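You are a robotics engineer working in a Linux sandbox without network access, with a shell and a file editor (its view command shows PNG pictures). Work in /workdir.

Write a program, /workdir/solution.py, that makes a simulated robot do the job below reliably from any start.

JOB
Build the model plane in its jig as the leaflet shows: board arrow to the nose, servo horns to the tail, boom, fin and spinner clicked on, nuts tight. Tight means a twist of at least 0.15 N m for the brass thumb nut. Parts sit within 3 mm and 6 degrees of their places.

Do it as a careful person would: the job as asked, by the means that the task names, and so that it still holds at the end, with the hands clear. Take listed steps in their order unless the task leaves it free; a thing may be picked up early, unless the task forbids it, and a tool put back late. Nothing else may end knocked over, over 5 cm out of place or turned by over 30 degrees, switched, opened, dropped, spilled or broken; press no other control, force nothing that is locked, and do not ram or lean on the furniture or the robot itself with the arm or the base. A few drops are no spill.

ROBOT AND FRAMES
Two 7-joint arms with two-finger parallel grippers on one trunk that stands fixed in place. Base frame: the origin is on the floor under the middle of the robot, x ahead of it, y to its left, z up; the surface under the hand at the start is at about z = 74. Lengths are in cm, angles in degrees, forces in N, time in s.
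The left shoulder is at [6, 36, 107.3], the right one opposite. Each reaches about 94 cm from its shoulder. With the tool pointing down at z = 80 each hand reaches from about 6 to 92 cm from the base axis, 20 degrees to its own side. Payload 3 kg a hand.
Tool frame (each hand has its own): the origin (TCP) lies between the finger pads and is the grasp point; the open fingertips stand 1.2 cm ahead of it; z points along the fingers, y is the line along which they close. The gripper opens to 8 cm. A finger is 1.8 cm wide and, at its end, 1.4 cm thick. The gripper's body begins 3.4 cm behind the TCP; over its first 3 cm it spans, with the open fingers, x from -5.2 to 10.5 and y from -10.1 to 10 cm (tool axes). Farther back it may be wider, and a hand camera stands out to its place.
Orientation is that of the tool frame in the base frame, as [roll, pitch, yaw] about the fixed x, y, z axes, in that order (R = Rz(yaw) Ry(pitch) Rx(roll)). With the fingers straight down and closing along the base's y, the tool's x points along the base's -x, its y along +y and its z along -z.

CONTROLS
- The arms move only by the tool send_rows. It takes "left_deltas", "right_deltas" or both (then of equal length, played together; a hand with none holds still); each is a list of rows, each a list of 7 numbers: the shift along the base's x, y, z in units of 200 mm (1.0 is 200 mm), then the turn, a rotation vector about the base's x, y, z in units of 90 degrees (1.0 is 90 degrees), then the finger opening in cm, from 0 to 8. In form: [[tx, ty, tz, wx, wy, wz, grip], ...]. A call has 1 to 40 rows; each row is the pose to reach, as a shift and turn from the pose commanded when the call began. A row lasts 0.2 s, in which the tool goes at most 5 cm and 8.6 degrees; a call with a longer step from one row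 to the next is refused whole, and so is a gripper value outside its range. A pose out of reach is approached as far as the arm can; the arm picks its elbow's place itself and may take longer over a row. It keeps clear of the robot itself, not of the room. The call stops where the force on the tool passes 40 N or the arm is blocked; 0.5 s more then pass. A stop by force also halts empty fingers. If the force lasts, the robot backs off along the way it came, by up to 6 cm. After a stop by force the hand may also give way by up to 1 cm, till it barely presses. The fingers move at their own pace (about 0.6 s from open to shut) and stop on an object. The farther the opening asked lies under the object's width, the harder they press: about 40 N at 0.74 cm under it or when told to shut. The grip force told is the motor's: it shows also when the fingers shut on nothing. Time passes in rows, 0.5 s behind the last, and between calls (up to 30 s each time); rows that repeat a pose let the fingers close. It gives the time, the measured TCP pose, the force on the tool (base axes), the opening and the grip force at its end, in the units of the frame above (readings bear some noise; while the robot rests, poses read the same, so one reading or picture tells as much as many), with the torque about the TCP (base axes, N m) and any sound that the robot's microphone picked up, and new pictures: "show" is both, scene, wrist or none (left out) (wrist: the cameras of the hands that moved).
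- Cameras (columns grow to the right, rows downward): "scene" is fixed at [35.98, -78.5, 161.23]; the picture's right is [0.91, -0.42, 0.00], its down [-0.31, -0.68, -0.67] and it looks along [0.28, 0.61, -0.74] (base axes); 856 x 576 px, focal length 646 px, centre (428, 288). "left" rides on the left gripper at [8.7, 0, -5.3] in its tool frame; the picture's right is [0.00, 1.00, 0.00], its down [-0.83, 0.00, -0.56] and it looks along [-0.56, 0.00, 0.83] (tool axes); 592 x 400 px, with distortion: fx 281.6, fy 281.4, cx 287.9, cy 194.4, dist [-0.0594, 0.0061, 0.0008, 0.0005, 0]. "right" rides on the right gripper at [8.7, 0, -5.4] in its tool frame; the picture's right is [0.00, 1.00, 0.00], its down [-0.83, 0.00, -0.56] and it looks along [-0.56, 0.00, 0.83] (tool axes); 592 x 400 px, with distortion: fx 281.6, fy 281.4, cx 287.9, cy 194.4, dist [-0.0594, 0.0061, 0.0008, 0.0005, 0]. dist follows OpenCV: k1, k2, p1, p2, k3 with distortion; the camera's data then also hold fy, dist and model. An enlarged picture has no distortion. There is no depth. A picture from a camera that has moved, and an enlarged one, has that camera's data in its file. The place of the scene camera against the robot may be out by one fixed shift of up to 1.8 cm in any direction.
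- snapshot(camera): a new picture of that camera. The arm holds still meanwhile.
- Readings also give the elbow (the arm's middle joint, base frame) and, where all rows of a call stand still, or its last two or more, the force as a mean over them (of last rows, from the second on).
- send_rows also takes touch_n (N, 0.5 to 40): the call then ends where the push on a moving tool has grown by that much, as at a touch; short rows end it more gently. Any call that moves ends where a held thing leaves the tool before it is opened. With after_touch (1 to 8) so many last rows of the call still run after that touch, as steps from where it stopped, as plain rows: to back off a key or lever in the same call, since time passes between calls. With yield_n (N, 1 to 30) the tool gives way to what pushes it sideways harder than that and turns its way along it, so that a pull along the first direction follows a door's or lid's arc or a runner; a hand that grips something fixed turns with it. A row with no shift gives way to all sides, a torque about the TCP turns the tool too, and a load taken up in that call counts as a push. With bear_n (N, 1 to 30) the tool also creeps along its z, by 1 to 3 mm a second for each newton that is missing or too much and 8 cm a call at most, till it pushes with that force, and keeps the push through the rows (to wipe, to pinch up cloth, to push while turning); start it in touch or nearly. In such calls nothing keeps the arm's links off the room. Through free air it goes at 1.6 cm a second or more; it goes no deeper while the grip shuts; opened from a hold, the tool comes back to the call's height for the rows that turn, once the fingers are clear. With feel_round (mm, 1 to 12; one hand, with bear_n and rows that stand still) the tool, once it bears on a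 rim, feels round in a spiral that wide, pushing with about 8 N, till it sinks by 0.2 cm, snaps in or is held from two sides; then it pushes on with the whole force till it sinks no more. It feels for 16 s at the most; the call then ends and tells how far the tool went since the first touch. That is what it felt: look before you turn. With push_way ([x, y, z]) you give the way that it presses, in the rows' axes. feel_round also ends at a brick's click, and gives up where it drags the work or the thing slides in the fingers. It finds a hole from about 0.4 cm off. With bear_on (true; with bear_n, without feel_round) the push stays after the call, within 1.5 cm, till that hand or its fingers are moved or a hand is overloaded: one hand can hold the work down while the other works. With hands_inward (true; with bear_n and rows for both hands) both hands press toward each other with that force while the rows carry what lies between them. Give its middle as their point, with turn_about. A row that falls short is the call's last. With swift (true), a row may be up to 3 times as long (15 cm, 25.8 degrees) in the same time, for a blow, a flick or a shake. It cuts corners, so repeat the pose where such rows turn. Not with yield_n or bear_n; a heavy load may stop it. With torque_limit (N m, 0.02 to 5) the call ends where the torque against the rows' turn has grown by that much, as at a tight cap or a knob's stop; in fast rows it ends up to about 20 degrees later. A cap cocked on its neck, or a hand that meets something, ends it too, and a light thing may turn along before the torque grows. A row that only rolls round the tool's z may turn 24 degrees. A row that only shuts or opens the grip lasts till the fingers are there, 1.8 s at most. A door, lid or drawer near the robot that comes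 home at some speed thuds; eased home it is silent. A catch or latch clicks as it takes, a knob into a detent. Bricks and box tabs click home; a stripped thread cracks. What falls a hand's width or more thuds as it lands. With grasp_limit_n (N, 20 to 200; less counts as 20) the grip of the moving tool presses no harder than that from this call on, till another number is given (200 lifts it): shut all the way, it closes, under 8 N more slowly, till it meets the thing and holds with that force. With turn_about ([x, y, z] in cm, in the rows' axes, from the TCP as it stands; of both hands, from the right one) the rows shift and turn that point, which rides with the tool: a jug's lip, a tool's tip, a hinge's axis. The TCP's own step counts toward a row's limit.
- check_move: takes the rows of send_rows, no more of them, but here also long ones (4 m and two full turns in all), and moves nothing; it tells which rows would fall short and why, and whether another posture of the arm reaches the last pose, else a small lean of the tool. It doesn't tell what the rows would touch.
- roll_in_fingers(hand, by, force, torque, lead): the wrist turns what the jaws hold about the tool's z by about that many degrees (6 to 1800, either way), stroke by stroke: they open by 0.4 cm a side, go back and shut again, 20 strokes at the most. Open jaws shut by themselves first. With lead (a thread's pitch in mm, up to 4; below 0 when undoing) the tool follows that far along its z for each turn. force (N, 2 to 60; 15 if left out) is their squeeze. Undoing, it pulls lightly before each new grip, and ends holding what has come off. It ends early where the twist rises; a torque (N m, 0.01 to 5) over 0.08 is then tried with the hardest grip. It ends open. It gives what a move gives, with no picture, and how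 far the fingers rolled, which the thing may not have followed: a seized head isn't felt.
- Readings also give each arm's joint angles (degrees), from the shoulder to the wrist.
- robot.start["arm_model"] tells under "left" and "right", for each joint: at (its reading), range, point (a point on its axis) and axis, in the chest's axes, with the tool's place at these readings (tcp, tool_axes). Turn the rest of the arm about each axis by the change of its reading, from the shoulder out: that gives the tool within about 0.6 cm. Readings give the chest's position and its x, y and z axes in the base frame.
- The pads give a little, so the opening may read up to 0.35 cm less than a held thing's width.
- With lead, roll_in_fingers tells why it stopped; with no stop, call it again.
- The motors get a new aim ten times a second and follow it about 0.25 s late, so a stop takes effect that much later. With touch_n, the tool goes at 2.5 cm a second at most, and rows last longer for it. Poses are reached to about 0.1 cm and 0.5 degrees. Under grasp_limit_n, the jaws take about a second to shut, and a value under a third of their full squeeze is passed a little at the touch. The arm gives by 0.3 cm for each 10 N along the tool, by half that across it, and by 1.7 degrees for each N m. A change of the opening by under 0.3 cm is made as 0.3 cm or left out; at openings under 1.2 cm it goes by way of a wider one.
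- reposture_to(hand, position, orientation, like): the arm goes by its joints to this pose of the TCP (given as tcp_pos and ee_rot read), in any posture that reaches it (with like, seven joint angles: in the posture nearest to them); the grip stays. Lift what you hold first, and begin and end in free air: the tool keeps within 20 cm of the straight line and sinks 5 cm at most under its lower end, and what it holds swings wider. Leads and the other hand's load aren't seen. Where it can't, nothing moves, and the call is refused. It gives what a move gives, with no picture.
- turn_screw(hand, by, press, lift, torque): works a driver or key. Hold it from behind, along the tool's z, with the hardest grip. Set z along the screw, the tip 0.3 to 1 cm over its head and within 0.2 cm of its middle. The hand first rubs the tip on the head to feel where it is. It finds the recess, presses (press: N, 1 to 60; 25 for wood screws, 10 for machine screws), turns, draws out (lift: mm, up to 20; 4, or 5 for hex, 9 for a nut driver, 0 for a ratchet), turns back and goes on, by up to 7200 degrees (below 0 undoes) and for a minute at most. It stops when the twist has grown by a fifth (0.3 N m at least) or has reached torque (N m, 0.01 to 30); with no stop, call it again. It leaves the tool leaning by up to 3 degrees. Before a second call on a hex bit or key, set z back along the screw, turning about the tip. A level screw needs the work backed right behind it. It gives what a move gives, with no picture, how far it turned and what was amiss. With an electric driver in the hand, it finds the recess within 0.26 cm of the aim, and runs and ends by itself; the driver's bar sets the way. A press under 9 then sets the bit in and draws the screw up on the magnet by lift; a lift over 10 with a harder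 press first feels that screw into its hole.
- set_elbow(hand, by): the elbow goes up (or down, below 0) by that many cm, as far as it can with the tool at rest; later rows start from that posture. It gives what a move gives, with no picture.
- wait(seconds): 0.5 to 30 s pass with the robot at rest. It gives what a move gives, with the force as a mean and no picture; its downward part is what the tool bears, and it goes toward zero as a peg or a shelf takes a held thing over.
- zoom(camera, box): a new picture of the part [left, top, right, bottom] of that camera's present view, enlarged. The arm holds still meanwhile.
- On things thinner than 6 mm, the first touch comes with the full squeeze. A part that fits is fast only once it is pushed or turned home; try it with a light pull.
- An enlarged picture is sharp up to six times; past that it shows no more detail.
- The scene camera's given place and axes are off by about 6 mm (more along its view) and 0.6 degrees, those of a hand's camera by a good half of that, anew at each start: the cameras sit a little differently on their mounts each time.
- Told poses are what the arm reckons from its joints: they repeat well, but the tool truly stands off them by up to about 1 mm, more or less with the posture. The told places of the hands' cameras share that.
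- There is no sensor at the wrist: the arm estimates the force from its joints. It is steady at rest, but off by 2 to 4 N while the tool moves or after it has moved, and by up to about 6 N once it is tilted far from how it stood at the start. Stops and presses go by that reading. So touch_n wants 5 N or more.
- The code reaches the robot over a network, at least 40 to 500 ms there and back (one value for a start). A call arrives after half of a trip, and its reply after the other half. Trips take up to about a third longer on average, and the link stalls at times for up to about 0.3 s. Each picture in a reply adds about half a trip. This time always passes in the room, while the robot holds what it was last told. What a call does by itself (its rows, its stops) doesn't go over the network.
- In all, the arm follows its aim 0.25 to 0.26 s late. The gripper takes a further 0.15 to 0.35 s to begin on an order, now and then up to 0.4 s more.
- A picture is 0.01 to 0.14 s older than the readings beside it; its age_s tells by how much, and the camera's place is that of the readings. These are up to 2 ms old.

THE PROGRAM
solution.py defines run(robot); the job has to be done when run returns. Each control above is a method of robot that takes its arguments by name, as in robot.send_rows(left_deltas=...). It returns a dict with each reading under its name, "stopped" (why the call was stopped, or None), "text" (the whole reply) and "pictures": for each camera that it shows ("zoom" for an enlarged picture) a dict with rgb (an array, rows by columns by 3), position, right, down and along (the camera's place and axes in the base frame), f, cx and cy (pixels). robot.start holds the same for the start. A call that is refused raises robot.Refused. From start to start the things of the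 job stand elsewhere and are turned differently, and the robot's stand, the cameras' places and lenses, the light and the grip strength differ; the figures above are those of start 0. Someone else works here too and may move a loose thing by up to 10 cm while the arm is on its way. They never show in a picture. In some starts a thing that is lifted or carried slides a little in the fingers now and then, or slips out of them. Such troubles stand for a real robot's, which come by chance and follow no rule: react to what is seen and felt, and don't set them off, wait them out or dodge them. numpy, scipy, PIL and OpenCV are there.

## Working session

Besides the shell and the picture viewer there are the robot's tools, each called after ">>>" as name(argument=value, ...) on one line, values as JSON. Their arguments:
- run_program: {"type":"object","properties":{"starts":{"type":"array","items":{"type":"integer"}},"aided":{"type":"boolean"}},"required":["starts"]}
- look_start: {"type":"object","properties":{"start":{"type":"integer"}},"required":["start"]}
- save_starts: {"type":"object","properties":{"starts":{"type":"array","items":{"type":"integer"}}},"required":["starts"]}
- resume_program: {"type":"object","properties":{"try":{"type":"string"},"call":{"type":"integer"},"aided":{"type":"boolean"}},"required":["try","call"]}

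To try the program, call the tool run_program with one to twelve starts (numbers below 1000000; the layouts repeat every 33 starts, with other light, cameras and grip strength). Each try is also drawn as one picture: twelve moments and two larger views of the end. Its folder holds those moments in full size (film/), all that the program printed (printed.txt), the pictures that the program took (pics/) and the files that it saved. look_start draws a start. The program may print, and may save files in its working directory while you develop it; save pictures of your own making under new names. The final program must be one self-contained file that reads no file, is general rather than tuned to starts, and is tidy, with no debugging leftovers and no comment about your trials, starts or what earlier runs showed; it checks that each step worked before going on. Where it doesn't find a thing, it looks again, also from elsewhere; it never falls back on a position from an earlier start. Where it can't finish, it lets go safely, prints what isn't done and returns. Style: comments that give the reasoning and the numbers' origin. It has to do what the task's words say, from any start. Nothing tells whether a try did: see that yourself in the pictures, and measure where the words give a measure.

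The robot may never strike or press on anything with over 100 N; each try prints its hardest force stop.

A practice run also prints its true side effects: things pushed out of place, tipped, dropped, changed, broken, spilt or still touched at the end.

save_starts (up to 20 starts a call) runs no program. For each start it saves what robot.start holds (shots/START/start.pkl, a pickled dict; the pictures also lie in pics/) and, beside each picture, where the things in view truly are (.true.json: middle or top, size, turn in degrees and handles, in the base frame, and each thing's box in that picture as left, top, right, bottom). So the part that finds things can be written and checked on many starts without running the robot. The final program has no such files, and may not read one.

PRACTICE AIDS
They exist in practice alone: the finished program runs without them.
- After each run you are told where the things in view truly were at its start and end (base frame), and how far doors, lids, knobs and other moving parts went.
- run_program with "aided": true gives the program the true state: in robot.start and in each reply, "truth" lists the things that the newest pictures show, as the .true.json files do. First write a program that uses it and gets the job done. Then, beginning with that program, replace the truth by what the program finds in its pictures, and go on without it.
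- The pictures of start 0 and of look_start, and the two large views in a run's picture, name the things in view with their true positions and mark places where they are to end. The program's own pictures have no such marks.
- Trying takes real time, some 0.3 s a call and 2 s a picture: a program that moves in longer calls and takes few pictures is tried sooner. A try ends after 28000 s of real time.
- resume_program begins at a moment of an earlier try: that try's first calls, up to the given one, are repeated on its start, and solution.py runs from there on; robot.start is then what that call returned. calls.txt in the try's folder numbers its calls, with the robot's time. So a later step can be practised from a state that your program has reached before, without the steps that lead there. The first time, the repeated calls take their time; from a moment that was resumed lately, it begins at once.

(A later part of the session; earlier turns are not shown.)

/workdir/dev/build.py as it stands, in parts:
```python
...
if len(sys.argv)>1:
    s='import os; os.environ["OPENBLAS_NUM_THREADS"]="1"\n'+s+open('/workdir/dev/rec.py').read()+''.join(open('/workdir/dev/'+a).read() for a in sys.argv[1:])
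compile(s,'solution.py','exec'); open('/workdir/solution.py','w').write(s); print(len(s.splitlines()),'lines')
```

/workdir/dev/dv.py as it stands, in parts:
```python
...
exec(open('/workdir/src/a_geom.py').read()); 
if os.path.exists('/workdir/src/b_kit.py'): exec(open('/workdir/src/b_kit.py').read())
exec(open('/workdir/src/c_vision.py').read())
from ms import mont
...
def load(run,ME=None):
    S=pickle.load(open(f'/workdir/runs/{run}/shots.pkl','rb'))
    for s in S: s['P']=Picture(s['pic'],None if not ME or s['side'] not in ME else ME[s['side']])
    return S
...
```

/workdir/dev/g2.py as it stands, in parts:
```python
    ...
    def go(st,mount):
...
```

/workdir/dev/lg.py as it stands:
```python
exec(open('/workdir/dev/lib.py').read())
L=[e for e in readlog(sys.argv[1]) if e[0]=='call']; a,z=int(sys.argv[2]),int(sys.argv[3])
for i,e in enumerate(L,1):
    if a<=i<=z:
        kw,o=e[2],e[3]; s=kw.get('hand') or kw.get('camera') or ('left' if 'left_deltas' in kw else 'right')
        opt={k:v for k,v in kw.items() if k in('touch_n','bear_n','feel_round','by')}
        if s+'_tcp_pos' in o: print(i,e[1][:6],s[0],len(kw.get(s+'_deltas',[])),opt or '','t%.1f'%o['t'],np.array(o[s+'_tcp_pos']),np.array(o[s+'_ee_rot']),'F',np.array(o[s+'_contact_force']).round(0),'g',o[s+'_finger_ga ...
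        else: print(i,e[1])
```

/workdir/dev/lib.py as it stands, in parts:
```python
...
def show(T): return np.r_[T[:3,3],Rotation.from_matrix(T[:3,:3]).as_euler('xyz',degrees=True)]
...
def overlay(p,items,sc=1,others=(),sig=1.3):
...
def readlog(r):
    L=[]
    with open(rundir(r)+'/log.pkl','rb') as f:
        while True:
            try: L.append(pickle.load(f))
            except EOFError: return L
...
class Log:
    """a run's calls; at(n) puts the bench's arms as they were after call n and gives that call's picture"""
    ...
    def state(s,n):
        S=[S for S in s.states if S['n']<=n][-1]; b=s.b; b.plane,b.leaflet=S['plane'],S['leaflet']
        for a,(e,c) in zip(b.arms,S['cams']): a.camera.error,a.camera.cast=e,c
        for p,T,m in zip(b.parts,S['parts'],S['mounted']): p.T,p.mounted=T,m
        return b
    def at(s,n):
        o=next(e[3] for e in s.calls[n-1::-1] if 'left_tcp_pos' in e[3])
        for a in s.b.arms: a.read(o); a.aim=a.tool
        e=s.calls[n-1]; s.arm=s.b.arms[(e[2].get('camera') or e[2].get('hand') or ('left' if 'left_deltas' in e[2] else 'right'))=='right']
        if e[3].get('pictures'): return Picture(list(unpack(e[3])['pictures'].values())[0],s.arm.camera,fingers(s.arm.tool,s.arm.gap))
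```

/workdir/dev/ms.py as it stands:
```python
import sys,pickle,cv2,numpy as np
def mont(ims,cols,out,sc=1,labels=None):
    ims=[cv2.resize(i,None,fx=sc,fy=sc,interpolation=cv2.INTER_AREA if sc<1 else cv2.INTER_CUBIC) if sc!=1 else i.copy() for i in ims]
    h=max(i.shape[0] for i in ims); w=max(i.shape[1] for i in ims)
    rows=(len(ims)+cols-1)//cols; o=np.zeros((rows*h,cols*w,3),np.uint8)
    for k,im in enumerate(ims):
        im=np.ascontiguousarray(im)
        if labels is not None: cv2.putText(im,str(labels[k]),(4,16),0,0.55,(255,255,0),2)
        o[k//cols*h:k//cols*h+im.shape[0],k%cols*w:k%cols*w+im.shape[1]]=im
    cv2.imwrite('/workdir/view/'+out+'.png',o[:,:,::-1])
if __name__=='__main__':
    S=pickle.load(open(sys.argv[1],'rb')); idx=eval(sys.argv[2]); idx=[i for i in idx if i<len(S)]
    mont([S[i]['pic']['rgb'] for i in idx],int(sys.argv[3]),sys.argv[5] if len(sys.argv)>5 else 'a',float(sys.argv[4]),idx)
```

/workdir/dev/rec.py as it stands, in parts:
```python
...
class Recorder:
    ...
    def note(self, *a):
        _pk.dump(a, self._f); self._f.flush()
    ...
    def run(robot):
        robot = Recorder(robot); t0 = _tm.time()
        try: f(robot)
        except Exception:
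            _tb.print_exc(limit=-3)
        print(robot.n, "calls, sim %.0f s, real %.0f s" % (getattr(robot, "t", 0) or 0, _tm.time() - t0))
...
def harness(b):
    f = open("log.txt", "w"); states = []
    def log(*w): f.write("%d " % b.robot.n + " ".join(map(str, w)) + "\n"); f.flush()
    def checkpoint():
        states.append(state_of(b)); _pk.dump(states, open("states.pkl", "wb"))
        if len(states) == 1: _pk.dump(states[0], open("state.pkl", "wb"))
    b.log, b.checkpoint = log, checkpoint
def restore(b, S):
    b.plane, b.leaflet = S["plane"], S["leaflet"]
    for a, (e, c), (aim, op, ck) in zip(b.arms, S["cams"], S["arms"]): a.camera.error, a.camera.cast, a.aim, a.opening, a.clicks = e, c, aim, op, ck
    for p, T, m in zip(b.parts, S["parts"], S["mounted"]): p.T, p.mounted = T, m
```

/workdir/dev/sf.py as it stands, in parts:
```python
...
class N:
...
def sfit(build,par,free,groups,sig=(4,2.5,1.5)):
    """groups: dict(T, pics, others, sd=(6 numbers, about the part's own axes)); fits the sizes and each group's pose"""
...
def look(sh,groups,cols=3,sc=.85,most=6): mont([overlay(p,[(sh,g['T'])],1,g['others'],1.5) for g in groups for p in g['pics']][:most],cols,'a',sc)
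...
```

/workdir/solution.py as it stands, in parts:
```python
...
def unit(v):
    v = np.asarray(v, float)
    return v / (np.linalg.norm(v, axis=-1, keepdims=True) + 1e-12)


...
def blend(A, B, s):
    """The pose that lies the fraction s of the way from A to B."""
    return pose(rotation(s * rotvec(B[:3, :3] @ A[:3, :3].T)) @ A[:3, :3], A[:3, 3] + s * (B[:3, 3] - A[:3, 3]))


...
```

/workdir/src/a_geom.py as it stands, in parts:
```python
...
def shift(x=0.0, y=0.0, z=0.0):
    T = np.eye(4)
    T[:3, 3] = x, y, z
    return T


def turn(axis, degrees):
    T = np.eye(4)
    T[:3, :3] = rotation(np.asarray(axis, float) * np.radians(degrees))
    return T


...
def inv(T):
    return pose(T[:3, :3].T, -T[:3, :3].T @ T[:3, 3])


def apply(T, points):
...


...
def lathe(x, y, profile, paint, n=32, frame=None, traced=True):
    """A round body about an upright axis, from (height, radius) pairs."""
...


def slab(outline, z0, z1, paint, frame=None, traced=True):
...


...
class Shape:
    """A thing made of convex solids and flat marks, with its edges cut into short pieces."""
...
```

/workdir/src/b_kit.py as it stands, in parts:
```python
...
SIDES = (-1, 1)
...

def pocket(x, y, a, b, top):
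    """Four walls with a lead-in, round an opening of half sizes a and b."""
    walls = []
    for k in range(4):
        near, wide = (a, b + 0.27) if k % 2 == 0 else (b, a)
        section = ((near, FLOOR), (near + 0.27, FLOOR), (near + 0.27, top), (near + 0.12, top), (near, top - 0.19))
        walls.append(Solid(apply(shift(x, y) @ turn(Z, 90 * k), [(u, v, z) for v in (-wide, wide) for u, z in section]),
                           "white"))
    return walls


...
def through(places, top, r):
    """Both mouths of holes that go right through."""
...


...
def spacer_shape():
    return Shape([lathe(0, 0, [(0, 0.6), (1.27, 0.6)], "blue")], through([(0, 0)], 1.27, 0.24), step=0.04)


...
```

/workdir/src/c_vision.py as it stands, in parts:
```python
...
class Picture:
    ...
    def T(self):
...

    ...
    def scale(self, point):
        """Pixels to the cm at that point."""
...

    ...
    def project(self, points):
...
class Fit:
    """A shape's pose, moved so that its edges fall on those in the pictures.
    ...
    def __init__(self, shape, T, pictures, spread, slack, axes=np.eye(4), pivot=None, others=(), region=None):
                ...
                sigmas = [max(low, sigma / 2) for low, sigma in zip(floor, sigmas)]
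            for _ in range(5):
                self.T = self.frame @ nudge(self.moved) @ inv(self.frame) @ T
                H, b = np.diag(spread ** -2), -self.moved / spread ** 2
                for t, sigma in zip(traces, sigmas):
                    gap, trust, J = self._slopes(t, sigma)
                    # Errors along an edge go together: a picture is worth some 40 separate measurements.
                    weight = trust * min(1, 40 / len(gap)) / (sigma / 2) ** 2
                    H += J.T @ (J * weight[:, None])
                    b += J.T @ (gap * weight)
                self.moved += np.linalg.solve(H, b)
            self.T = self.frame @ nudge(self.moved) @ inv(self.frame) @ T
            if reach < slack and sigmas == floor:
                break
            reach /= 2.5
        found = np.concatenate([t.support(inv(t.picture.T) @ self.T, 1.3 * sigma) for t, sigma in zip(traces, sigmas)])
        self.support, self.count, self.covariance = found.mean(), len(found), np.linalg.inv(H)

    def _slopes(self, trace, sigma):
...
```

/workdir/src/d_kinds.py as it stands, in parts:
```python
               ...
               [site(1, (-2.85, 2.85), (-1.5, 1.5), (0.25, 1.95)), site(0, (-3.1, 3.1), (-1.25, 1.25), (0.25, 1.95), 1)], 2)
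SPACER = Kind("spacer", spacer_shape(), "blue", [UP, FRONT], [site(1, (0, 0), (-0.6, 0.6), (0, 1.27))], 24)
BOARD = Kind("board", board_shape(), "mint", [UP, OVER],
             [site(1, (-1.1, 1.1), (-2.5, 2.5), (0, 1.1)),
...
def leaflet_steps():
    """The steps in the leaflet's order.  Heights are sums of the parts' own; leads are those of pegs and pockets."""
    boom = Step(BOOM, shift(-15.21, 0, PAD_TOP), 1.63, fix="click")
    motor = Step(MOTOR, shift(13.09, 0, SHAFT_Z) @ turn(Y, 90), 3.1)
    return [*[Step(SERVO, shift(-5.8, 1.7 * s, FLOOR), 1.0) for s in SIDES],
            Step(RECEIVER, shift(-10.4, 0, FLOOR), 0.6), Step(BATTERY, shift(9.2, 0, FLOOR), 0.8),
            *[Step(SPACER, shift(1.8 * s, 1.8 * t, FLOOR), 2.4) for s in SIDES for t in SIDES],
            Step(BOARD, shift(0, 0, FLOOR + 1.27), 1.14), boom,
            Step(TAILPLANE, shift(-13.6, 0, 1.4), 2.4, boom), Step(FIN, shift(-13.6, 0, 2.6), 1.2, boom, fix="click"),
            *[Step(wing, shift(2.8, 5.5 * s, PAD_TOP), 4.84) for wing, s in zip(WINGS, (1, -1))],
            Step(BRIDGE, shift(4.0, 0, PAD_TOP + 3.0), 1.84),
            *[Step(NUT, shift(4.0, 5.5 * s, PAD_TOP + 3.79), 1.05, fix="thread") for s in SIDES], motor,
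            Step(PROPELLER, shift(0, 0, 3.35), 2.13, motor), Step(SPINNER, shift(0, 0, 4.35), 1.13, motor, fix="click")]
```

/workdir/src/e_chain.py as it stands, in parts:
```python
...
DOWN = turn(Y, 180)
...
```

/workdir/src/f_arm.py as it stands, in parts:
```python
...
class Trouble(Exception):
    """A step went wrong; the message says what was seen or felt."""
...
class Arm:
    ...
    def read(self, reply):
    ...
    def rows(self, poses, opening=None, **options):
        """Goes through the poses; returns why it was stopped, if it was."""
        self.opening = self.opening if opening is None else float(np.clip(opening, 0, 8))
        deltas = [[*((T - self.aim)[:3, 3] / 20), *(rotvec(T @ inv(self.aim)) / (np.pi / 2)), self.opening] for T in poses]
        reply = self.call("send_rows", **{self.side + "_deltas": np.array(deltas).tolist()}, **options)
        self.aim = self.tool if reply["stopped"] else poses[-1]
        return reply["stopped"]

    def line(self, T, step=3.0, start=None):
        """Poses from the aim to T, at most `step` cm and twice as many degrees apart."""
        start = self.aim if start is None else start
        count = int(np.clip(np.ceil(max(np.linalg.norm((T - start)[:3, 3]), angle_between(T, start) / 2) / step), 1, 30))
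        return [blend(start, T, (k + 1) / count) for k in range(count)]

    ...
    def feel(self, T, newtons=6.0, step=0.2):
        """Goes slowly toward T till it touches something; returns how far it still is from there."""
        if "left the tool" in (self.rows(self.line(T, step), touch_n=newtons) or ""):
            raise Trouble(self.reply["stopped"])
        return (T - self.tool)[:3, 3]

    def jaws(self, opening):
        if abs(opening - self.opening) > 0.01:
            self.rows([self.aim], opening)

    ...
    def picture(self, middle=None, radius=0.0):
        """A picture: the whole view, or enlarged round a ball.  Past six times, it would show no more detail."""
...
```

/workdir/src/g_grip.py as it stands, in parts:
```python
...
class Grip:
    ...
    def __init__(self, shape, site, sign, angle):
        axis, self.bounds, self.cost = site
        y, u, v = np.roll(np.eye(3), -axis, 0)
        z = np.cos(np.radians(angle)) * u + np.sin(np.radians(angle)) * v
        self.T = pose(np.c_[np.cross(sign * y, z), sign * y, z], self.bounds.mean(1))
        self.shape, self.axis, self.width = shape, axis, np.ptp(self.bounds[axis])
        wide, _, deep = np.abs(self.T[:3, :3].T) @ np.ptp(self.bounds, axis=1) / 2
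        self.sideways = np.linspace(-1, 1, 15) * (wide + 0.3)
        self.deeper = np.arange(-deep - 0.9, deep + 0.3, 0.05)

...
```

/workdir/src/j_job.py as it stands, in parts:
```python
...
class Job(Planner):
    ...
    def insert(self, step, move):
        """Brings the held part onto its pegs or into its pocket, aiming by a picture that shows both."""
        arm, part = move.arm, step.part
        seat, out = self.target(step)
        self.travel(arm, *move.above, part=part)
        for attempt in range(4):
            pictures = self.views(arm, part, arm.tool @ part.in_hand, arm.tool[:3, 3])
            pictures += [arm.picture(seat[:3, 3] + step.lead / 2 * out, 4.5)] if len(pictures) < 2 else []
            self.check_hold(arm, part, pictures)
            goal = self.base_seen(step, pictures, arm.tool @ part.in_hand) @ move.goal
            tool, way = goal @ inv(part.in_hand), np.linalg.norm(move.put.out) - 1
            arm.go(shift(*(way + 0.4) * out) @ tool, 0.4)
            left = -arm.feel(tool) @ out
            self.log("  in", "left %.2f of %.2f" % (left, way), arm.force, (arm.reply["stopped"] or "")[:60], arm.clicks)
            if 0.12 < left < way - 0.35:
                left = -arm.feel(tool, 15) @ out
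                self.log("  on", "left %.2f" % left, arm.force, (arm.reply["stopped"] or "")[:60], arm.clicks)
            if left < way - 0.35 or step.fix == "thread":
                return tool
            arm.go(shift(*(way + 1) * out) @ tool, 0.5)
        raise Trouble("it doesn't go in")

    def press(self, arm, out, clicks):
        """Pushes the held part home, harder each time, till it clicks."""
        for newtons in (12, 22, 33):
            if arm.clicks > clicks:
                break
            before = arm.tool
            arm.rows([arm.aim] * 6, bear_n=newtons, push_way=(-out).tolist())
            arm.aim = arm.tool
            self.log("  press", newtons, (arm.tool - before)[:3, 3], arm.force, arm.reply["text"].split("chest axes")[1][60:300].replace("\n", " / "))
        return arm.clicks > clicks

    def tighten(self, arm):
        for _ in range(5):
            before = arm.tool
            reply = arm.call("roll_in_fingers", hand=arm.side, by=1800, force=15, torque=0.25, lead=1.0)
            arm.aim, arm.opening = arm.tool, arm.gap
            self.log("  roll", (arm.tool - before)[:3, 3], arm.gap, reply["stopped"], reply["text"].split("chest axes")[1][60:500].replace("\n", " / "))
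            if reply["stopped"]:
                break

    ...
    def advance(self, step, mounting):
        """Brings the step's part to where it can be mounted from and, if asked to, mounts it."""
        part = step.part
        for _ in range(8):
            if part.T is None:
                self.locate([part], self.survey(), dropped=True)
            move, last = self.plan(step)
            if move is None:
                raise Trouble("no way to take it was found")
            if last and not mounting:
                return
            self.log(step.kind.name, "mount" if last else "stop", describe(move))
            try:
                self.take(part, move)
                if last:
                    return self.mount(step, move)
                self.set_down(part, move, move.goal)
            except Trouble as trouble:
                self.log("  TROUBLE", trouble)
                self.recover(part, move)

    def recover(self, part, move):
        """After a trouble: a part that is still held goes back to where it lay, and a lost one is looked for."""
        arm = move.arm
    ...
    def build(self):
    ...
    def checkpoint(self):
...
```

View /workdir/view/a.png

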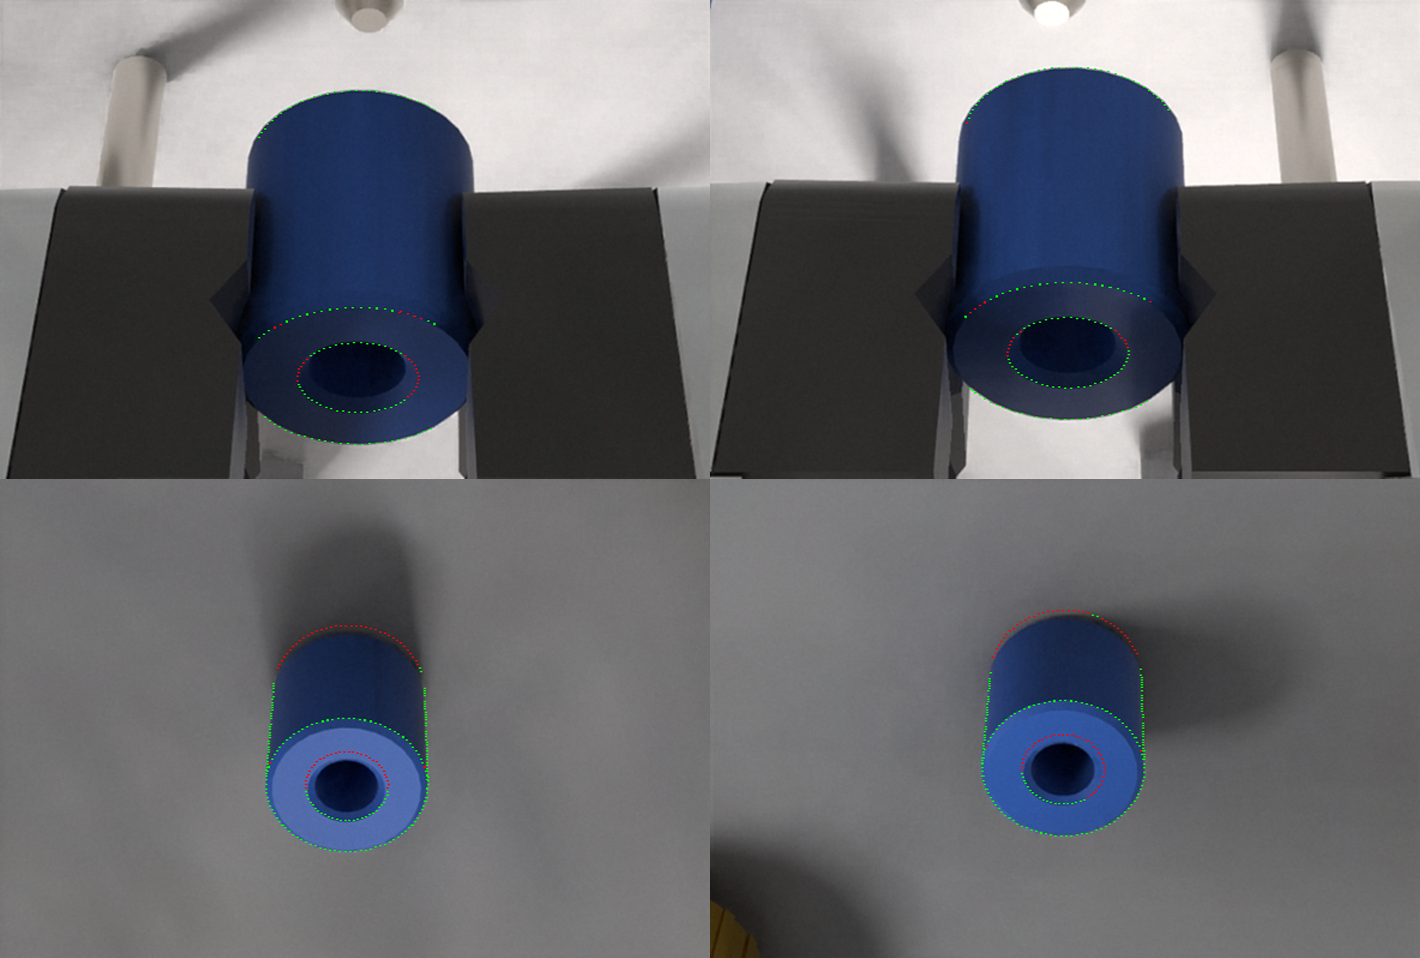

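```bash
cd /workdir && cat > dev/h4.py <<'EOF'
exec(open('/workdir/dev/sf.py').read())
g=Log('021_start0'); b=g.state(134); ims=[]
for n in (5,84,149,91):
    p=g.at(n); H=p.hand; p.hand=[]
    if n==5:
        im=overlay(p,H,4); c=p.project(apply(g.arm.tool,(0,-4.2,0.2))).astype(int)*4; im=im[c[1]-200:c[1]+200,c[0]-296:c[0]+296]
    else: im=overlay(p,H,1)
    ims.append(np.clip((im/255.)**.6*255,0,255).astype(np.uint8))
mont(ims,2,'a',1.1)
EOF
python dev/h4.py
```

```text
(no output)
```

View /workdir/view/a.png

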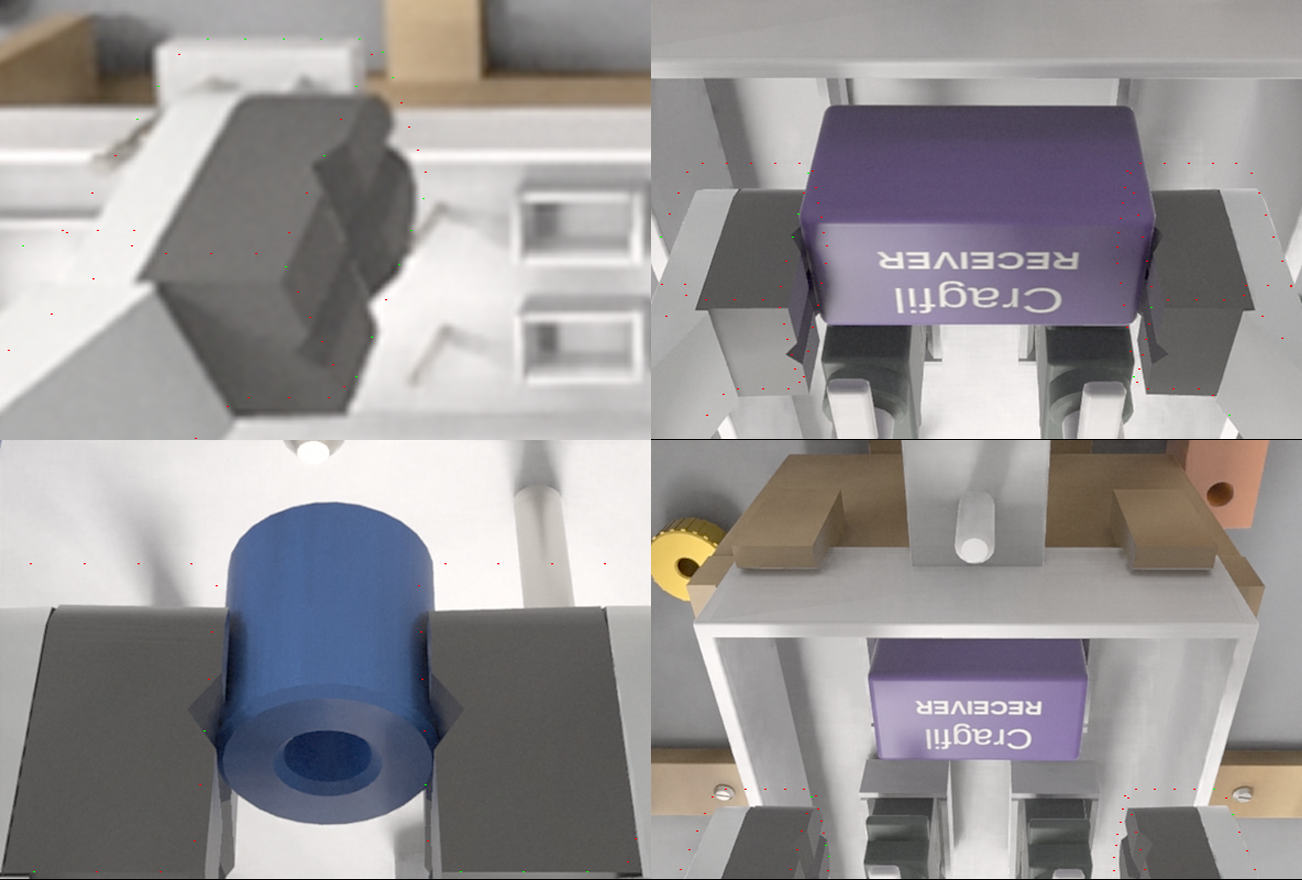

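```bash
cd /workdir && cat > dev/h5.py <<'EOF'
exec(open('/workdir/dev/sf.py').read())
g=Log('021_start0'); b=g.state(134)
def pads(gap):
    def f(p):
        a=np.radians(np.arange(0,91,15)); o=[(s*(p.w-p.r+p.r*np.cos(t)),p.z1-p.r+p.r*np.sin(t)) for s in SIDES for t in a]+[(s*p.w,p.z0) for s in SIDES]
        return Shape([slab(o,s*gap/2,s*(gap/2+p.t),'black',turn(X,90)) for s in SIDES],step=.04)
    return f
G=[]
for ns in ((5,7,9,11,13),(85,),(84,),(112,)):
    P=[]
    for n in ns:
        p=g.at(n); p.hand=[]; p.told=inv(g.arm.tool)@p.told; P.append(p)
    G=[dict(T=shift(0,.07,0),pics=P,sd=(.03,.05,.03,.1,.1,.1))]; par=dict(w=.9,r=.65,z0=-.62,z1=1.2,t=.92)
    sh=sfit(pads(g.arm.gap),par,list(par),G,(12,8,4,2)); print(g.arm.gap,G[0]['x'][:3])
    if ns[0]==84: look(sh,G,1,1.5)
G=[]
for n in (126,149,154,164,189):
    p=g.at(n); a=g.arm; T0=a.tool@inv(shift(0.3,0,1.57)@DOWN)
    G.append(dict(T=T0,pics=[p],sd=(1,1,1,2,2,.1)))
b=g.state(112)
for n in (117,140):
    p=g.at(n); T=min([q.T for q in b.parts if q.kind is SPACER],key=lambda T:np.linalg.norm(T[:3,3]-g.arm.tool[:3,3]))
    G.append(dict(T=T,pics=[p],sd=(1,1,1,.1,.1,.1)))
par=dict(r=.6,h=1.3,c=.06,hr=.3)
def sp(p): return Shape([lathe(0,0,[(0,p.r-p.c),(p.c,p.r),(p.h-p.c,p.r),(p.h,p.r-p.c)],'blue')],through([(0,0)],p.h,p.hr),step=.04)
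for q in G:
    q['T']=Fit(sp(N(par)),q['T'],q['pics'],(.3,.1,.3,.3,.3,.1),.6).T
    print(Fit(sp(N(par)),q['T'],q['pics'],(.3,.1,.3,.3,.3,.1),.1).support,end=' ')
sh=sfit(sp,par,['h','c','hr'],G,(2.5,2,1.5))
for n,q in zip((126,149,154,164,189,117,140),G): g.at(n); print(n,show(inv(g.arm.tool)@q['T']@DOWN),q['T'][2,3])
mont([overlay(q['pics'][0],[(sh,q['T'])]) for q in G[:2]+G[-2:]],2,'b',1.1)
EOF
python dev/h5.py
```

```text
rms 1.00 px, matched 0.40 {'w': '0.841~0.007', 'r': '0.411~0.034', 'z0': '-0.613~0.028', 'z1': '1.020~0.031', 't': '0.912~0.007'}
8.0 [-0.056 -0.059  0.   ]
rms 0.72 px, matched 0.46 {'w': '0.874~0.009', 'r': '-0.410~0.026', 'z0': '-0.663~0.029', 'z1': '0.655~0.035', 't': '0.831~0.008'}
3.9 [-0.033  0.034  0.   ]
rms 0.73 px, matched 0.47 {'w': '0.876~0.007', 'r': '-0.384~0.020', 'z0': '-0.665~0.028', 'z1': '0.525~0.032', 't': '0.827~0.006'}
3.9 [-0.028  0.043  0.   ]
rms 0.85 px, matched 0.29 {'w': '0.339~0.047', 'r': '-0.627~0.047', 'z0': '1.613~0.047', 'z1': '0.679~0.033', 't': '1.156~0.013'}
3.72 [ 0.027  0.011 -0.001]
0.638731923501171 0.7269752717541308 0.7253549475602356 0.7089701708031092 0.742920377340423 0.7850463919457487 0.7059519406613532 rms 0.49 px, matched 0.70 {'h': '1.303~0.004', 'c': '0.051~0.001', 'hr': '0.286~0.001'}
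126 [ 0.275  0.062  1.563 -0.048  0.278 -0.002] 84.31673992101487
149 [ 0.393  0.064  1.615 -0.146  0.172 -0.001] 84.23478453665784
154 [ 0.398  0.099  1.602 -0.06   0.144 -0.002] 84.46693306515955
164 [ 0.402  0.093  1.636 -0.425  0.211 -0.008] 84.41612084695592
189 [ 0.499  0.084  1.553 -0.027  0.171 -0.001] 84.31669671775552
117 [  0.274   0.063   7.996   0.207  -0.177 119.894] 74.09276562022312
140 [   0.378   -0.054    8.032    0.049   -0.227 -164.966] 74.06790916480568
```

View /workdir/view/b.png

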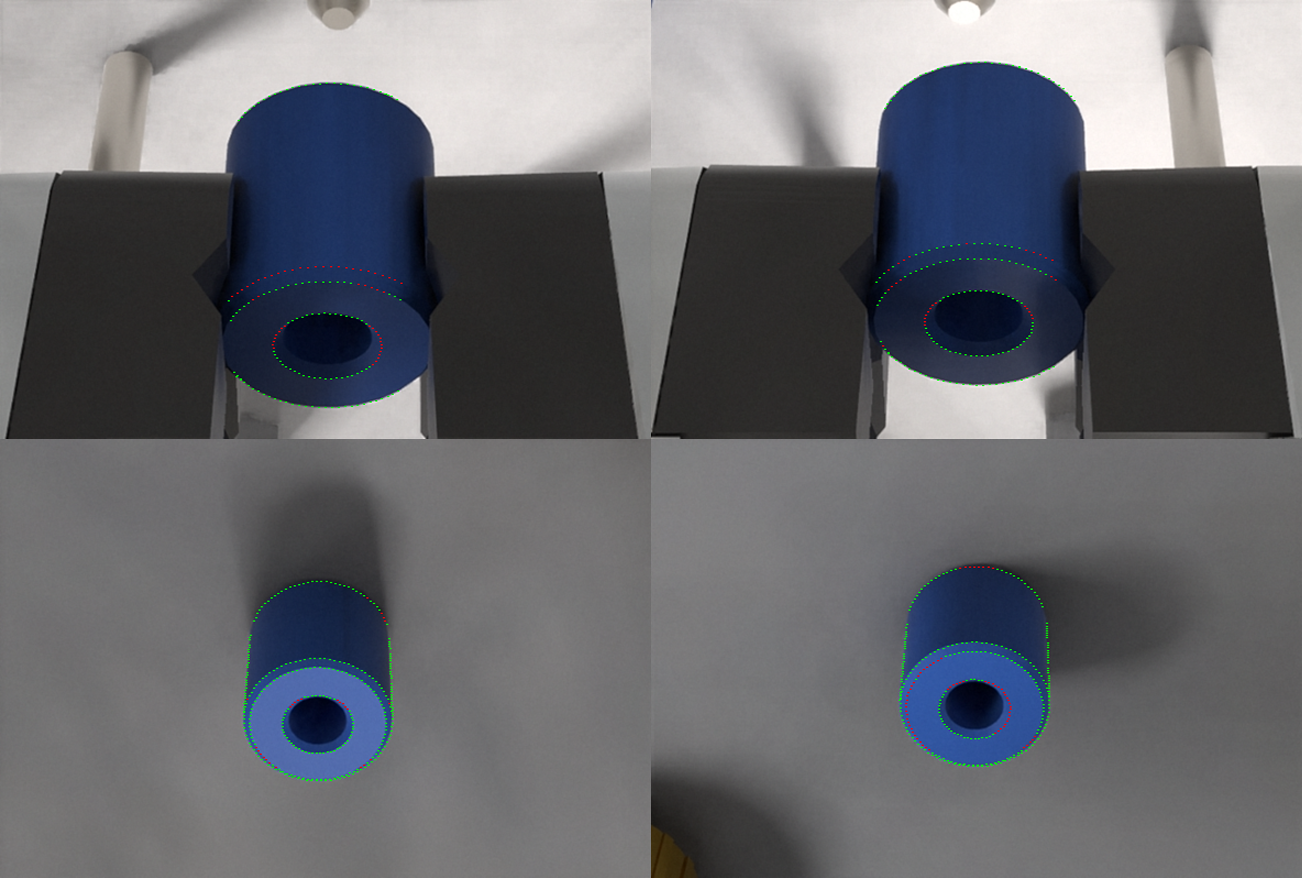

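```bash
cd /workdir && python dev/lg.py 021_start0 127 133; python - <<'EOF'
exec(open('/workdir/dev/lib.py').read())
L=[e for e in readlog('021_start0') if e[0]=='call']
for n in (129,130):
    e=L[n-1]; print(np.array(e[2]['left_deltas'])[[0,-1]]*20, len(e[2]['left_deltas'])); t=e[3]['text']; print(t[:200],'...',t.split('chest axes')[1][:400]); 
print([k for k in L[129][3]])
EOF
tail -32 runs/021_start0/log.txt | cut -c1-150; cat runs/021_start0/printed.txt | tail -8 | cut -c1-200
```

```text
127 zoom
128 send_r l 4  t228.4 [60.25 -6.72 85.45] [180.    2.5 120.1] F [-2.  1.  1.] g 1.06 39.5 
129 send_r l 15 {'touch_n': 6.0} t231.7 [60.28 -6.82 83.54] [180.    2.5 120.1] F [-1. -1.  1.] g 1.06 39.8 stopped in row 12 (left hand): the force
130 send_r l 5 {'touch_n': 15} t233.6 [60.26 -6.8  82.85] [179.9   3.  119.6] F [ 1. -4.  2.] g 1.06 40.0 
131 send_r l 1  t235.8 [60.25 -6.81 82.83] [180.    2.8 119.7] F [-0.  1.  0.] g 1.45 0.1 
132 send_r l 6  t237.9 [60.1  -6.47 85.86] [180.    2.8 119.7] F [-2. -1.  1.] g 1.45 0.1 
133 zoom
[[-0.   -0.   -0.19  0.    0.    0.    0.  ]
 [-0.   -0.   -2.8   0.    0.    0.    0.  ]] 15
t: 231.7
left_tcp_pos: [60.28, -6.82, 83.54]
left_ee_rot: [180.0, 2.5, 120.1]
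left_contact_force: [-0.6, -0.8, 0.6]
left_ft_torque: [-0.19, 0.03, 0.15]
left_finger_gap: 1.06
left_grasp_force: 39.8
lef ... : [[1.0, 0.0, 0.0], [0.0, 1.0, 0.0], [0.0, 0.0, 1.0]]
stopped in row 12 (left hand): the force on the tool changed by as much as was asked; the commanded pose now lies on the row's line, as far along as the tool got
[[-0.01  0.02 -0.19 -0.   -0.01 -0.01  0.  ]
 [-0.04  0.09 -0.94 -0.02 -0.04 -0.04  0.  ]] 5
t: 233.6
left_tcp_pos: [60.26, -6.8, 82.85]
left_ee_rot: [179.9, 3.0, 119.6]
left_contact_force: [0.6, -3.7, 2.0]
left_ft_torque: [-0.17, 0.0, 0.1]
left_finger_gap: 1.06
left_grasp_force: 40.0
left_jo ... : [[1.0, 0.0, 0.0], [0.0, 1.0, 0.0001], [0.0, -0.0001, 1.0]]
['stopped', 'text', 't', 'left_tcp_pos', 'left_ee_rot', 'left_contact_force', 'left_ft_torque', 'left_finger_gap', 'left_grasp_force', 'left_joint angles', 'left_elbow', 'right_tcp_pos', 'right_ee_rot', 'right_contact_force', 'right_ft_torque', 'right_finger_gap', 'right_grasp_force', 'right_joint angles', 'right_elbow', "left joints allow a turn about the tool's z of", 'chest position', 'chest axes', 'pictures']
445   hold 0.69 0.70/218 [-0.07 -0.    0.09] [0.16 0.3  0.  ] [-0.07 -0.    0.09] [ 0.24  0.31 -0.09]
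445   base 0.79/469 [0.05 0.03 0.02] [ 0.12  0.21 -0.1 ] [0.03 0.08 0.08]
447   in left 2.14 of 2.40 [-0.7  0.2 -0.3] stopped in row 7 (left hand): the force on the tool changed  0
450   hold 0.70 0.70/214 [-0.03 -0.   -0.04] [ 0.06 -0.01 -0.03] [-0.03  0.   -0.04] [ 0.23 -0.01  0.02]
450   base 0.79/460 [0.05 0.03 0.05] [ 0.09  0.06 -0.14] [0.03 0.08 0.08]
452   in left 2.14 of 2.40 [-1.3  1.1  0.3] stopped in row 6 (left hand): the force on the tool changed  0
455   hold 0.70 0.70/221 [ 0.01  0.04 -0.05] [ 0.1  -0.02  0.02] [ 0.02  0.04 -0.05] [ 0.06  0.01 -0.01]
455   base 0.79/461 [0.06 0.03 0.07] [ 0.18  0.04 -0.13] [0.03 0.08 0.08]
457   in left 2.16 of 2.40 [-0.8  0.7  0.7] stopped in row 5 (left hand): the force on the tool changed  0
458   TROUBLE it doesn't go in
467 spacer             merit 0.36 0.88/0.52 0.86/0.57 0.86/0.58 0.92/0.74 [ 75.84   2.17  73.96  -0.01  -0.   156.99]
467 spacer mount l c0.3 w1.2+1.2/0.7 -0>+0 h[-0.    0.    1.42]
470   hover 0.85/237 [ 0.03  0.01 -0.01] [-0.06  0.05  2.75]
473   shut [ 0.   -0.02 -0.04] gap 1.10 of 1.20 40.0
480   hold 0.69 0.69/214 [-0.33  0.02  0.03] [ 0.49  2.77 -0.03] [-0.35  0.01  0.04] [ 0.24  3.04 -0.1 ]
480   base 0.79/496 [0.05 0.02 0.07] [ 0.11  0.22 -0.12] [0.09 0.03 0.08]
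482   in left 2.29 of 2.40 [-1.1  1.8  0.3] stopped in row 5 (left hand): the force on the tool changed  0
485   hold 0.67 0.67/216 [-0.05 -0.05  0.05] [-0.42  0.26  0.07] [-0.06 -0.05  0.06] [-0.55  0.24  0.14]
485   base 0.79/484 [0.07 0.01 0.05] [ 0.14  0.19 -0.09] [0.1  0.04 0.09]
487   in left 2.27 of 2.40 [-0.4  0.8  0.6] stopped in row 5 (left hand): the force on the tool changed  0
490   hold 0.66 0.66/216 [ 0.01 -0.03 -0.02] [-0.38 -0.06  0.06] [ 0.01 -0.03 -0.02] [-0.5  -0.05  0.12]
490   base 0.79/478 [0.07 0.02 0.05] [ 0.16  0.19 -0.06] [0.1  0.04 0.09]
492   in left 2.26 of 2.40 [-0.2  1.5  0.4] stopped in row 5 (left hand): the force on the tool changed  0
495   hold 0.66 0.67/212 [-0.01  0.01 -0.  ] [0.03 0.06 0.02] [-0.01  0.01 -0.  ] [-0.17  0.01 -0.06]
495   base 0.77/488 [0.06 0.03 0.04] [ 0.17  0.2  -0.09] [0.1  0.04 0.09]
497   in left 2.29 of 2.40 [-0.3  2.3  0.7] stopped in row 6 (left hand): the force on the tool changed  0
498   TROUBLE it doesn't go in
505 spacer             merit 0.33 0.92/0.61 0.88/0.55 0.87/0.38 0.91/0.65 [  63.54   22.91   74.02    0.01   -0.   -133.07]
505 spacer mount l c0.8 w1.2+1.2/0.7 +10>+10 h[0.46 0.   1.54]
508   hover 0.00/0 [0. 0. 0.] [0. 0. 0.]
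513 spacer             merit 0.27 0.91/0.60 0.91/0.60 0.88/0.70 0.92/0.66 [ 64.24  22.89  74.58 180.    90.    20.26]
513   TROUBLE it isn't where it was
                                                                ~~~~~~~^^
  File "solution.py", line 1895, in build
    self.advance(step, True)
    ~~~~~~~~~~~~^^^^^^^^^^^^
  File "solution.py", line 1860, in advance
    raise Trouble("no way to take it was found")
<run_path>.Trouble: no way to take it was found
513 calls, sim 839 s, real 844 s
```

```bash
cd /workdir && python - <<'EOF'
import re
def sub(f,a,b,n=1):
    s=open(f).read(); assert s.count(a)>=1,(f,a); open(f,'w').write(s.replace(a,b) if n==0 else s.replace(a,b,n))
open('dev/ed.py','w').write('''def sub(f,a,b):
    f='/workdir/src/'+f if '/' not in f else f
    s=open(f).read(); assert s.count(a)==1,(f,s.count(a),a); open(f,'w').write(s.replace(a,b))
def between(f,a,z,b):
    "replace from the start of a up to (not including) z"
    f='/workdir/src/'+f if '/' not in f else f
    s=open(f).read(); assert s.count(a)==1,(f,s.count(a),a); i=s.index(a); j=s.index(z,i+len(a)) if z else len(s); open(f,'w').write(s[:i]+b+s[j:])
''')
exec(open('dev/ed.py').read())
sub('b_kit.py','''    return Shape([lathe(0, 0, [(0, 0.6), (1.27, 0.6)], "blue")], through([(0, 0)], 1.27, 0.24), step=0.04)''',
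'''    return Shape([disc(0, 1.3, 0.6, 0.05, "blue")], through([(0, 0)], 1.3, 0.286), step=0.04)''')
sub('b_kit.py','''def pocket(''','''def disc(z0, z1, r, chamfer, paint):
    return lathe(0, 0, [(z0, r - chamfer), (z0 + chamfer, r), (z1 - chamfer, r), (z1, r - chamfer)], paint)


def pocket(''')
sub('d_kinds.py','(0, 1.27))], 24)\nBOARD','(0.05, 1.25))], 24)\nBOARD')
sub('d_kinds.py','FLOOR + 1.27), 1.14)','FLOOR + 1.3), 1.1)')
sub('c_vision.py','''                    H += J.T @ (J * weight[:, None])
                    b += J.T @ (gap * weight)
''','''                    # An outline that is 0.06 mm too wide all round shows just like one that is nearer.
                    swell = np.sum(unit(t.uv - t.uv.mean(0)) * t.normal, 1) * 0.006 * t.picture.scale(middle)
                    J = J - np.outer(swell, (swell * weight) @ J) / (swell ** 2 @ weight + 1)
''' + '''                    H += self._slopes(t, sigma)[2].T @ (J * weight[:, None])
                    b += J.T @ (gap * weight)
''')
sub('c_vision.py','''                    J = J - np.outer(swell, (swell * weight) @ J) / (swell ** 2 @ weight + 1)
                    H += self._slopes(t, sigma)[2].T @ (J * weight[:, None])
                    b += J.T @ (gap * weight)
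''','''                    pull = (J - np.outer(swell, (swell * weight) @ J) / (swell ** 2 @ weight + 1)).T * weight
                    H, b = H + pull @ J, b + pull @ gap
''')
sub('g_grip.py','np.linspace(-1, 1, 15) * (wide + 0.3)','np.linspace(-1, 1, 15) * (wide + 0.3 * (wide > 0.25))')
between('f_arm.py','''        self.aim = self.tool if reply["stopped"] else poses[-1]''','''    def line(''','''        self.aim = self.tool if reply["stopped"] or "bear_n" in options else poses[-1]
        if "left the tool" in (reply["stopped"] or ""):
            raise Trouble(reply["stopped"])
        return reply["stopped"]

''')
between('f_arm.py','''        if "left the tool" in (self.rows(self.line(T, step), touch_n''','''    def jaws(''','''        start, way = self.aim, (T - self.aim)[:3, 3]
        if self.rows(self.line(T, step), touch_n=newtons):
            self.aim = blend(start, T, (self.tool - start)[:3, 3] @ way / (way @ way + 1e-9))
        return (T - self.tool)[:3, 3]

    def bear(self, way, newtons, **options):
        """Pushes that way with this force, going along as far as things give."""
        self.rows([self.aim] * 3, bear_n=newtons, push_way=way.tolist(), **options)

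''')
between('j_job.py','''            if 0.12 < left < way - 0.35:''','''            arm.go(shift(*(way + 1)''','''            if left > 0.15 and step.fix != "thread":
                arm.bear(-out, 12, **({"feel_round": 3} if left > way - 0.45 else {}))
                left = (arm.tool - tool)[:3, 3] @ out
                self.log("  on", "left %.2f" % left, apply(inv(tool), arm.tool[:3, 3]), arm.force, arm.clicks, said(arm))
            if left < way - 0.45 or step.fix == "thread":
                return tool
''')
sub('j_job.py','''            arm.rows([arm.aim] * 6, bear_n=newtons, push_way=(-out).tolist())
            arm.aim = arm.tool
''','''            arm.bear(-out, newtons)
''')
sub('j_job.py','''arm.reply["text"].split("chest axes")[1][60:300].replace("\\n", " / "))''','said(arm))')
sub('j_job.py','''reply["stopped"], reply["text"].split("chest axes")[1][60:500].replace("\\n", " / "))''','said(arm))')
sub('j_job.py','for attempt in range(4):','for attempt in range(3):')
sub('j_job.py','''                self.recover(part, move)

''','''                self.recover(part, move)
                raise

''')
open('dev/rec.py','a').write('''def said(arm): return " / ".join(arm.reply["text"].split("chest axes")[1].split("\\n")[1:])[:420]
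def resumed(robot, blob):
    import base64, zlib
    start, S = _pk.loads(zlib.decompress(base64.b64decode(blob)))
    robot._f.seek(0); robot._f.truncate(); robot.note("start", start)
    for _ in range(S["n"]): robot.note("call", "old", {}, {})
    robot.n = S["n"]
    robot.start = {**start, "pictures": {k: {**v, "rgb": cv2.imdecode(np.frombuffer(v["rgb"], np.uint8), 1)} for k, v in start["pictures"].items()}}
    b = Job(robot); harness(b); restore(b, S); o = robot.wait(seconds=0.5)
    for a in b.arms: a.read(o)
    b.checkpoint(); return b
''')
open('dev/resume.py','w').write('''"usage: resume.py run [call [code]]: lists the checkpoints, or builds solution.py to go on from one"
import sys,pickle,glob,base64,zlib,subprocess,numpy as np,cv2
d=sorted(glob.glob(f'/workdir/runs/{sys.argv[1]}*'))[-1]; states=pickle.load(open(d+'/states.pkl','rb'))
if len(sys.argv)<3: print(d,sorted({(S['n'],sum(S['mounted'])) for S in states})); sys.exit()
S=[S for S in states if S['n']==int(sys.argv[2])][-1]; start=pickle.load(open(d+'/log.pkl','rb'))[1]
start['pictures']={k:{**v,'rgb':cv2.imencode('.png',np.zeros_like(cv2.imdecode(np.frombuffer(v['rgb'],np.uint8),1)))[1].tobytes()} for k,v in start['pictures'].items()}
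blob=base64.b64encode(zlib.compress(pickle.dumps((start,S)))).decode()
code=open('/workdir/dev/'+sys.argv[3]).read() if len(sys.argv)>3 else 'def go_on(b): b.build()\\n'
open('/workdir/dev/s5.py','w').write(code+f'\\n@guarded\\ndef run(robot):\\n    go_on(resumed(robot,"{blob}"))\\n')
subprocess.run([sys.executable,'/workdir/dev/build.py','s5.py'])
''')
EOF
sed -i 's/^def show(T): return np.r_\[T\[:3,3\],Rotation.from_matrix(T\[:3,:3\]).as_euler(.xyz.,degrees=True)\]$/&/' dev/lib.py
python dev/resume.py 021; time python dev/g2.py 021_start0
```

```text
/workdir/runs/021_start0 [(30, 0), (50, 1), (71, 2), (91, 3), (112, 4), (134, 5), (467, 5)]
servo      0.5s  | l c3.0 w1.3+1.2/0.2 +40>+40 h[-1.09  0.    2.6 ]
servo      0.4s  | l c1.2 w1.3+1.2/0.2 -0>-0 h[-0.   0.   2.3]
receiver   0.4s  | l c0.8 w4.0+1.2/0.7 -0>-0 h[-0.  0.  2.]
battery    0.6s  | l c0.9 w3.0+1.2/0.7 -0>-0 h[-0.   0.   2.2]
spacer     0.9s  | l c1.6 w1.2+1.2/0.2 +10>+10 h[0.25 0.   1.61]
spacer     0.9s  | l c1.6 w1.2+1.2/0.2 +10>+10 h[0.25 0.   1.61]
spacer     0.3s  | l c0.2 w1.2+1.2/0.7 -0>+0 h[-0.   0.   1.4]
spacer     0.4s  | l c0.3 w1.2+1.2/0.7 -0>-0 h[-0.   0.   1.4]
board      1.2s  | r c2.4 w2.2+1.2/0.7 -10>-10 h[ 0.   -2.41  1.52] | l c1.5 w5.0+1.2/0.2 -0>-0 h[-0.   0.   1.4]
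thumb nut  1.4s  | r c0.6 w2.4+1.2/0.7 +0>-0 h[-0.    0.    1.42]
thumb nut  0.5s  FAIL
motor      1.2s  | r c3.2 w2.8+0.6/0.7 +20>+20 h[0.59 0.   3.24]
propeller  3.4s  | l c0.9 w1.5+1.2/0.7 -10>-10 h[0.18 0.   1.53]
spinner    1.6s  | l c4.2 w2.2+0.6/0.7 -27>-23 h[-1.15  0.    0.18]
boom       1.7s  | l c2.0 w2.9+1.2/0.7 +0>+0 h[-13.6    0.     2.85] | l c0.6 w2.0+1.2/0.7 -10>-10 h[-0.09  0.    1.52]
tailplane  0.2s  | l c0.5 w1.6+1.2/0.7 +0>+0 h[-0.    0.    1.65]
fin        0.4s  | l c2.8 w4.4+1.2/0.7 +46>-50 h[0.   1.17 1.15]
red-tippe  0.3s  | r c0.8 w1.8+1.2/0.7 -0>+0 h[-0.   0.   3.2]
green-tip  0.3s  | r c0.4 w4.8+1.2/0.7 +0>+0 h[ 0.   -0.17  2.25]
bridge     0.4s  | r c3.6 w2.6+0.6/0.7 +20>+20 h[0.   1.48 1.56]
thumb nut  0.5s  | l c0.1 w2.4+1.2/0.7 -0>-0 h[-0.    0.    1.42]
motor      0.3s  | r c1.6 w2.8+1.2/0.7 +40>-50 h[-0.21  0.    2.58]
propeller  1.5s  | r c2.6 w1.5+1.2/0.7 +40>-50 h[0.22 0.   1.73]
spinner    0.5s  | r c0.6 w2.2+1.2/0.7 +27>+20 h[-0.81  0.    1.13]
021_start0 22s 25 moves thumb nut[ -10.   -9. -139.]:0FAIL 0s
real	0m22.197s
user	0m22.115s
sys	0m0.080s
```

```bash
cd /workdir && python - <<'EOF'
exec(open('dev/ed.py').read())
sub('g_grip.py','np.linspace(-1, 1, 15) * (wide + 0.3 * (wide > 0.25))','np.linspace(-1, 1, 15) * (wide + 0.3)')
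EOF
python dev/resume.py 021 112
```

```text
1985 lines
```

>>> resume_program(try="runs/021_start0", call=112)

```text
start 0: the program ran to its end; ended at 292 s after 54 calls; force stops 0; side effects: none; picture: runs/022_start0/film.png
truly, at the start (base frame, cm): yellow battery middle [73.1, 44.2, 75.1], turned 67.0 degrees; purple receiver middle [49.3, 9.9, 74.9], turned 133.0 degrees; tail servo middle [44.5, 18.1, 75.8], turned 86.0 degrees; tail servo middle [56.6, 8.2, 75.8], turned -89.0 degrees; blue spacer middle [41.4, 38.0, 74.6], turned 119.0 degrees; blue spacer middle [55.4, 16.9, 74.6], turned -92.0 degrees; blue spacer middle [62.1, 27.9, 74.6], turned -93.0 degrees; blue spacer middle [76.4, 3.4, 74.6], turned 18.0 degrees; controller board middle [71.4, -16.9, 74.5], turned 46.0 degrees; cardboard tailplane middle [51.5, 30.3, 74.6], turned -92.0 degrees; green-tipped wing middle [60.5, -47.7, 75.5], turned 29.0 degrees; red-tipped wing middle [79.5, -40.8, 75.5], turned -157.0 degrees; wing bridge middle [82.0, -24.0, 74.4], turned 7.0 degrees; red motor middle [47.4, -1.9, 76.7], turned 107.0 degrees; small propeller middle [85.0, 30.2, 74.5], turned -151.0 degrees; tail boom middle [67.9, 11.5, 75.9], turned -88.0 degrees
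truly, at the end (base frame, cm): yellow battery middle [62.0, -17.8, 82.0], turned 90.0 degrees; purple receiver middle [62.0, 1.8, 81.8], turned 90.0 degrees; tail servo middle [63.7, -2.5, 82.7], turned -90.0 degrees; tail servo middle [60.3, -2.4, 82.7], turned -90.0 degrees; blue spacer middle [60.2, -6.7, 81.5], turned -42.0 degrees; blue spacer middle [69.9, 26.8, 74.6], turned -95.0 degrees; blue spacer middle [63.8, -6.7, 81.5], turned -72.0 degrees; controller board middle [71.4, -16.9, 74.5], turned 46.0 degrees; cardboard tailplane middle [51.5, 30.3, 74.6], turned -92.0 degrees; green-tipped wing middle [60.5, -47.7, 75.5], turned 29.0 degrees; red-tipped wing middle [79.5, -40.8, 75.5], turned -157.0 degrees; wing bridge middle [82.0, -24.0, 74.4], turned 7.0 degrees; red motor middle [47.4, -1.9, 76.7], turned 107.0 degrees; small propeller middle [85.0, 30.2, 74.5], turned -151.0 degrees; tail boom middle [67.9, 11.5, 75.9], turned -88.0 degrees; cardboard fin middle [39.6, -23.3, 74.6], turned 116.0 degrees
Traceback (most recent call last):
  File "solution.py", line 1909, in build
    self.advance(step, True)
    ~~~~~~~~~~~~^^^^^^^^^^^^
  File "solution.py", line 1878, in advance
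    self.take(part, move)
    ~~~~~~~~~^^^^^^^^^^^^
  File "solution.py", line 1758, in take
    raise Trouble(f"the jaws shut to {arm.gap:.1f} cm, not {move.grip.width:.1f} cm")
<run_path>.Trouble: the jaws shut to 0.0 cm, not 1.2 cm
166 calls, sim 291 s, real 58 s
```

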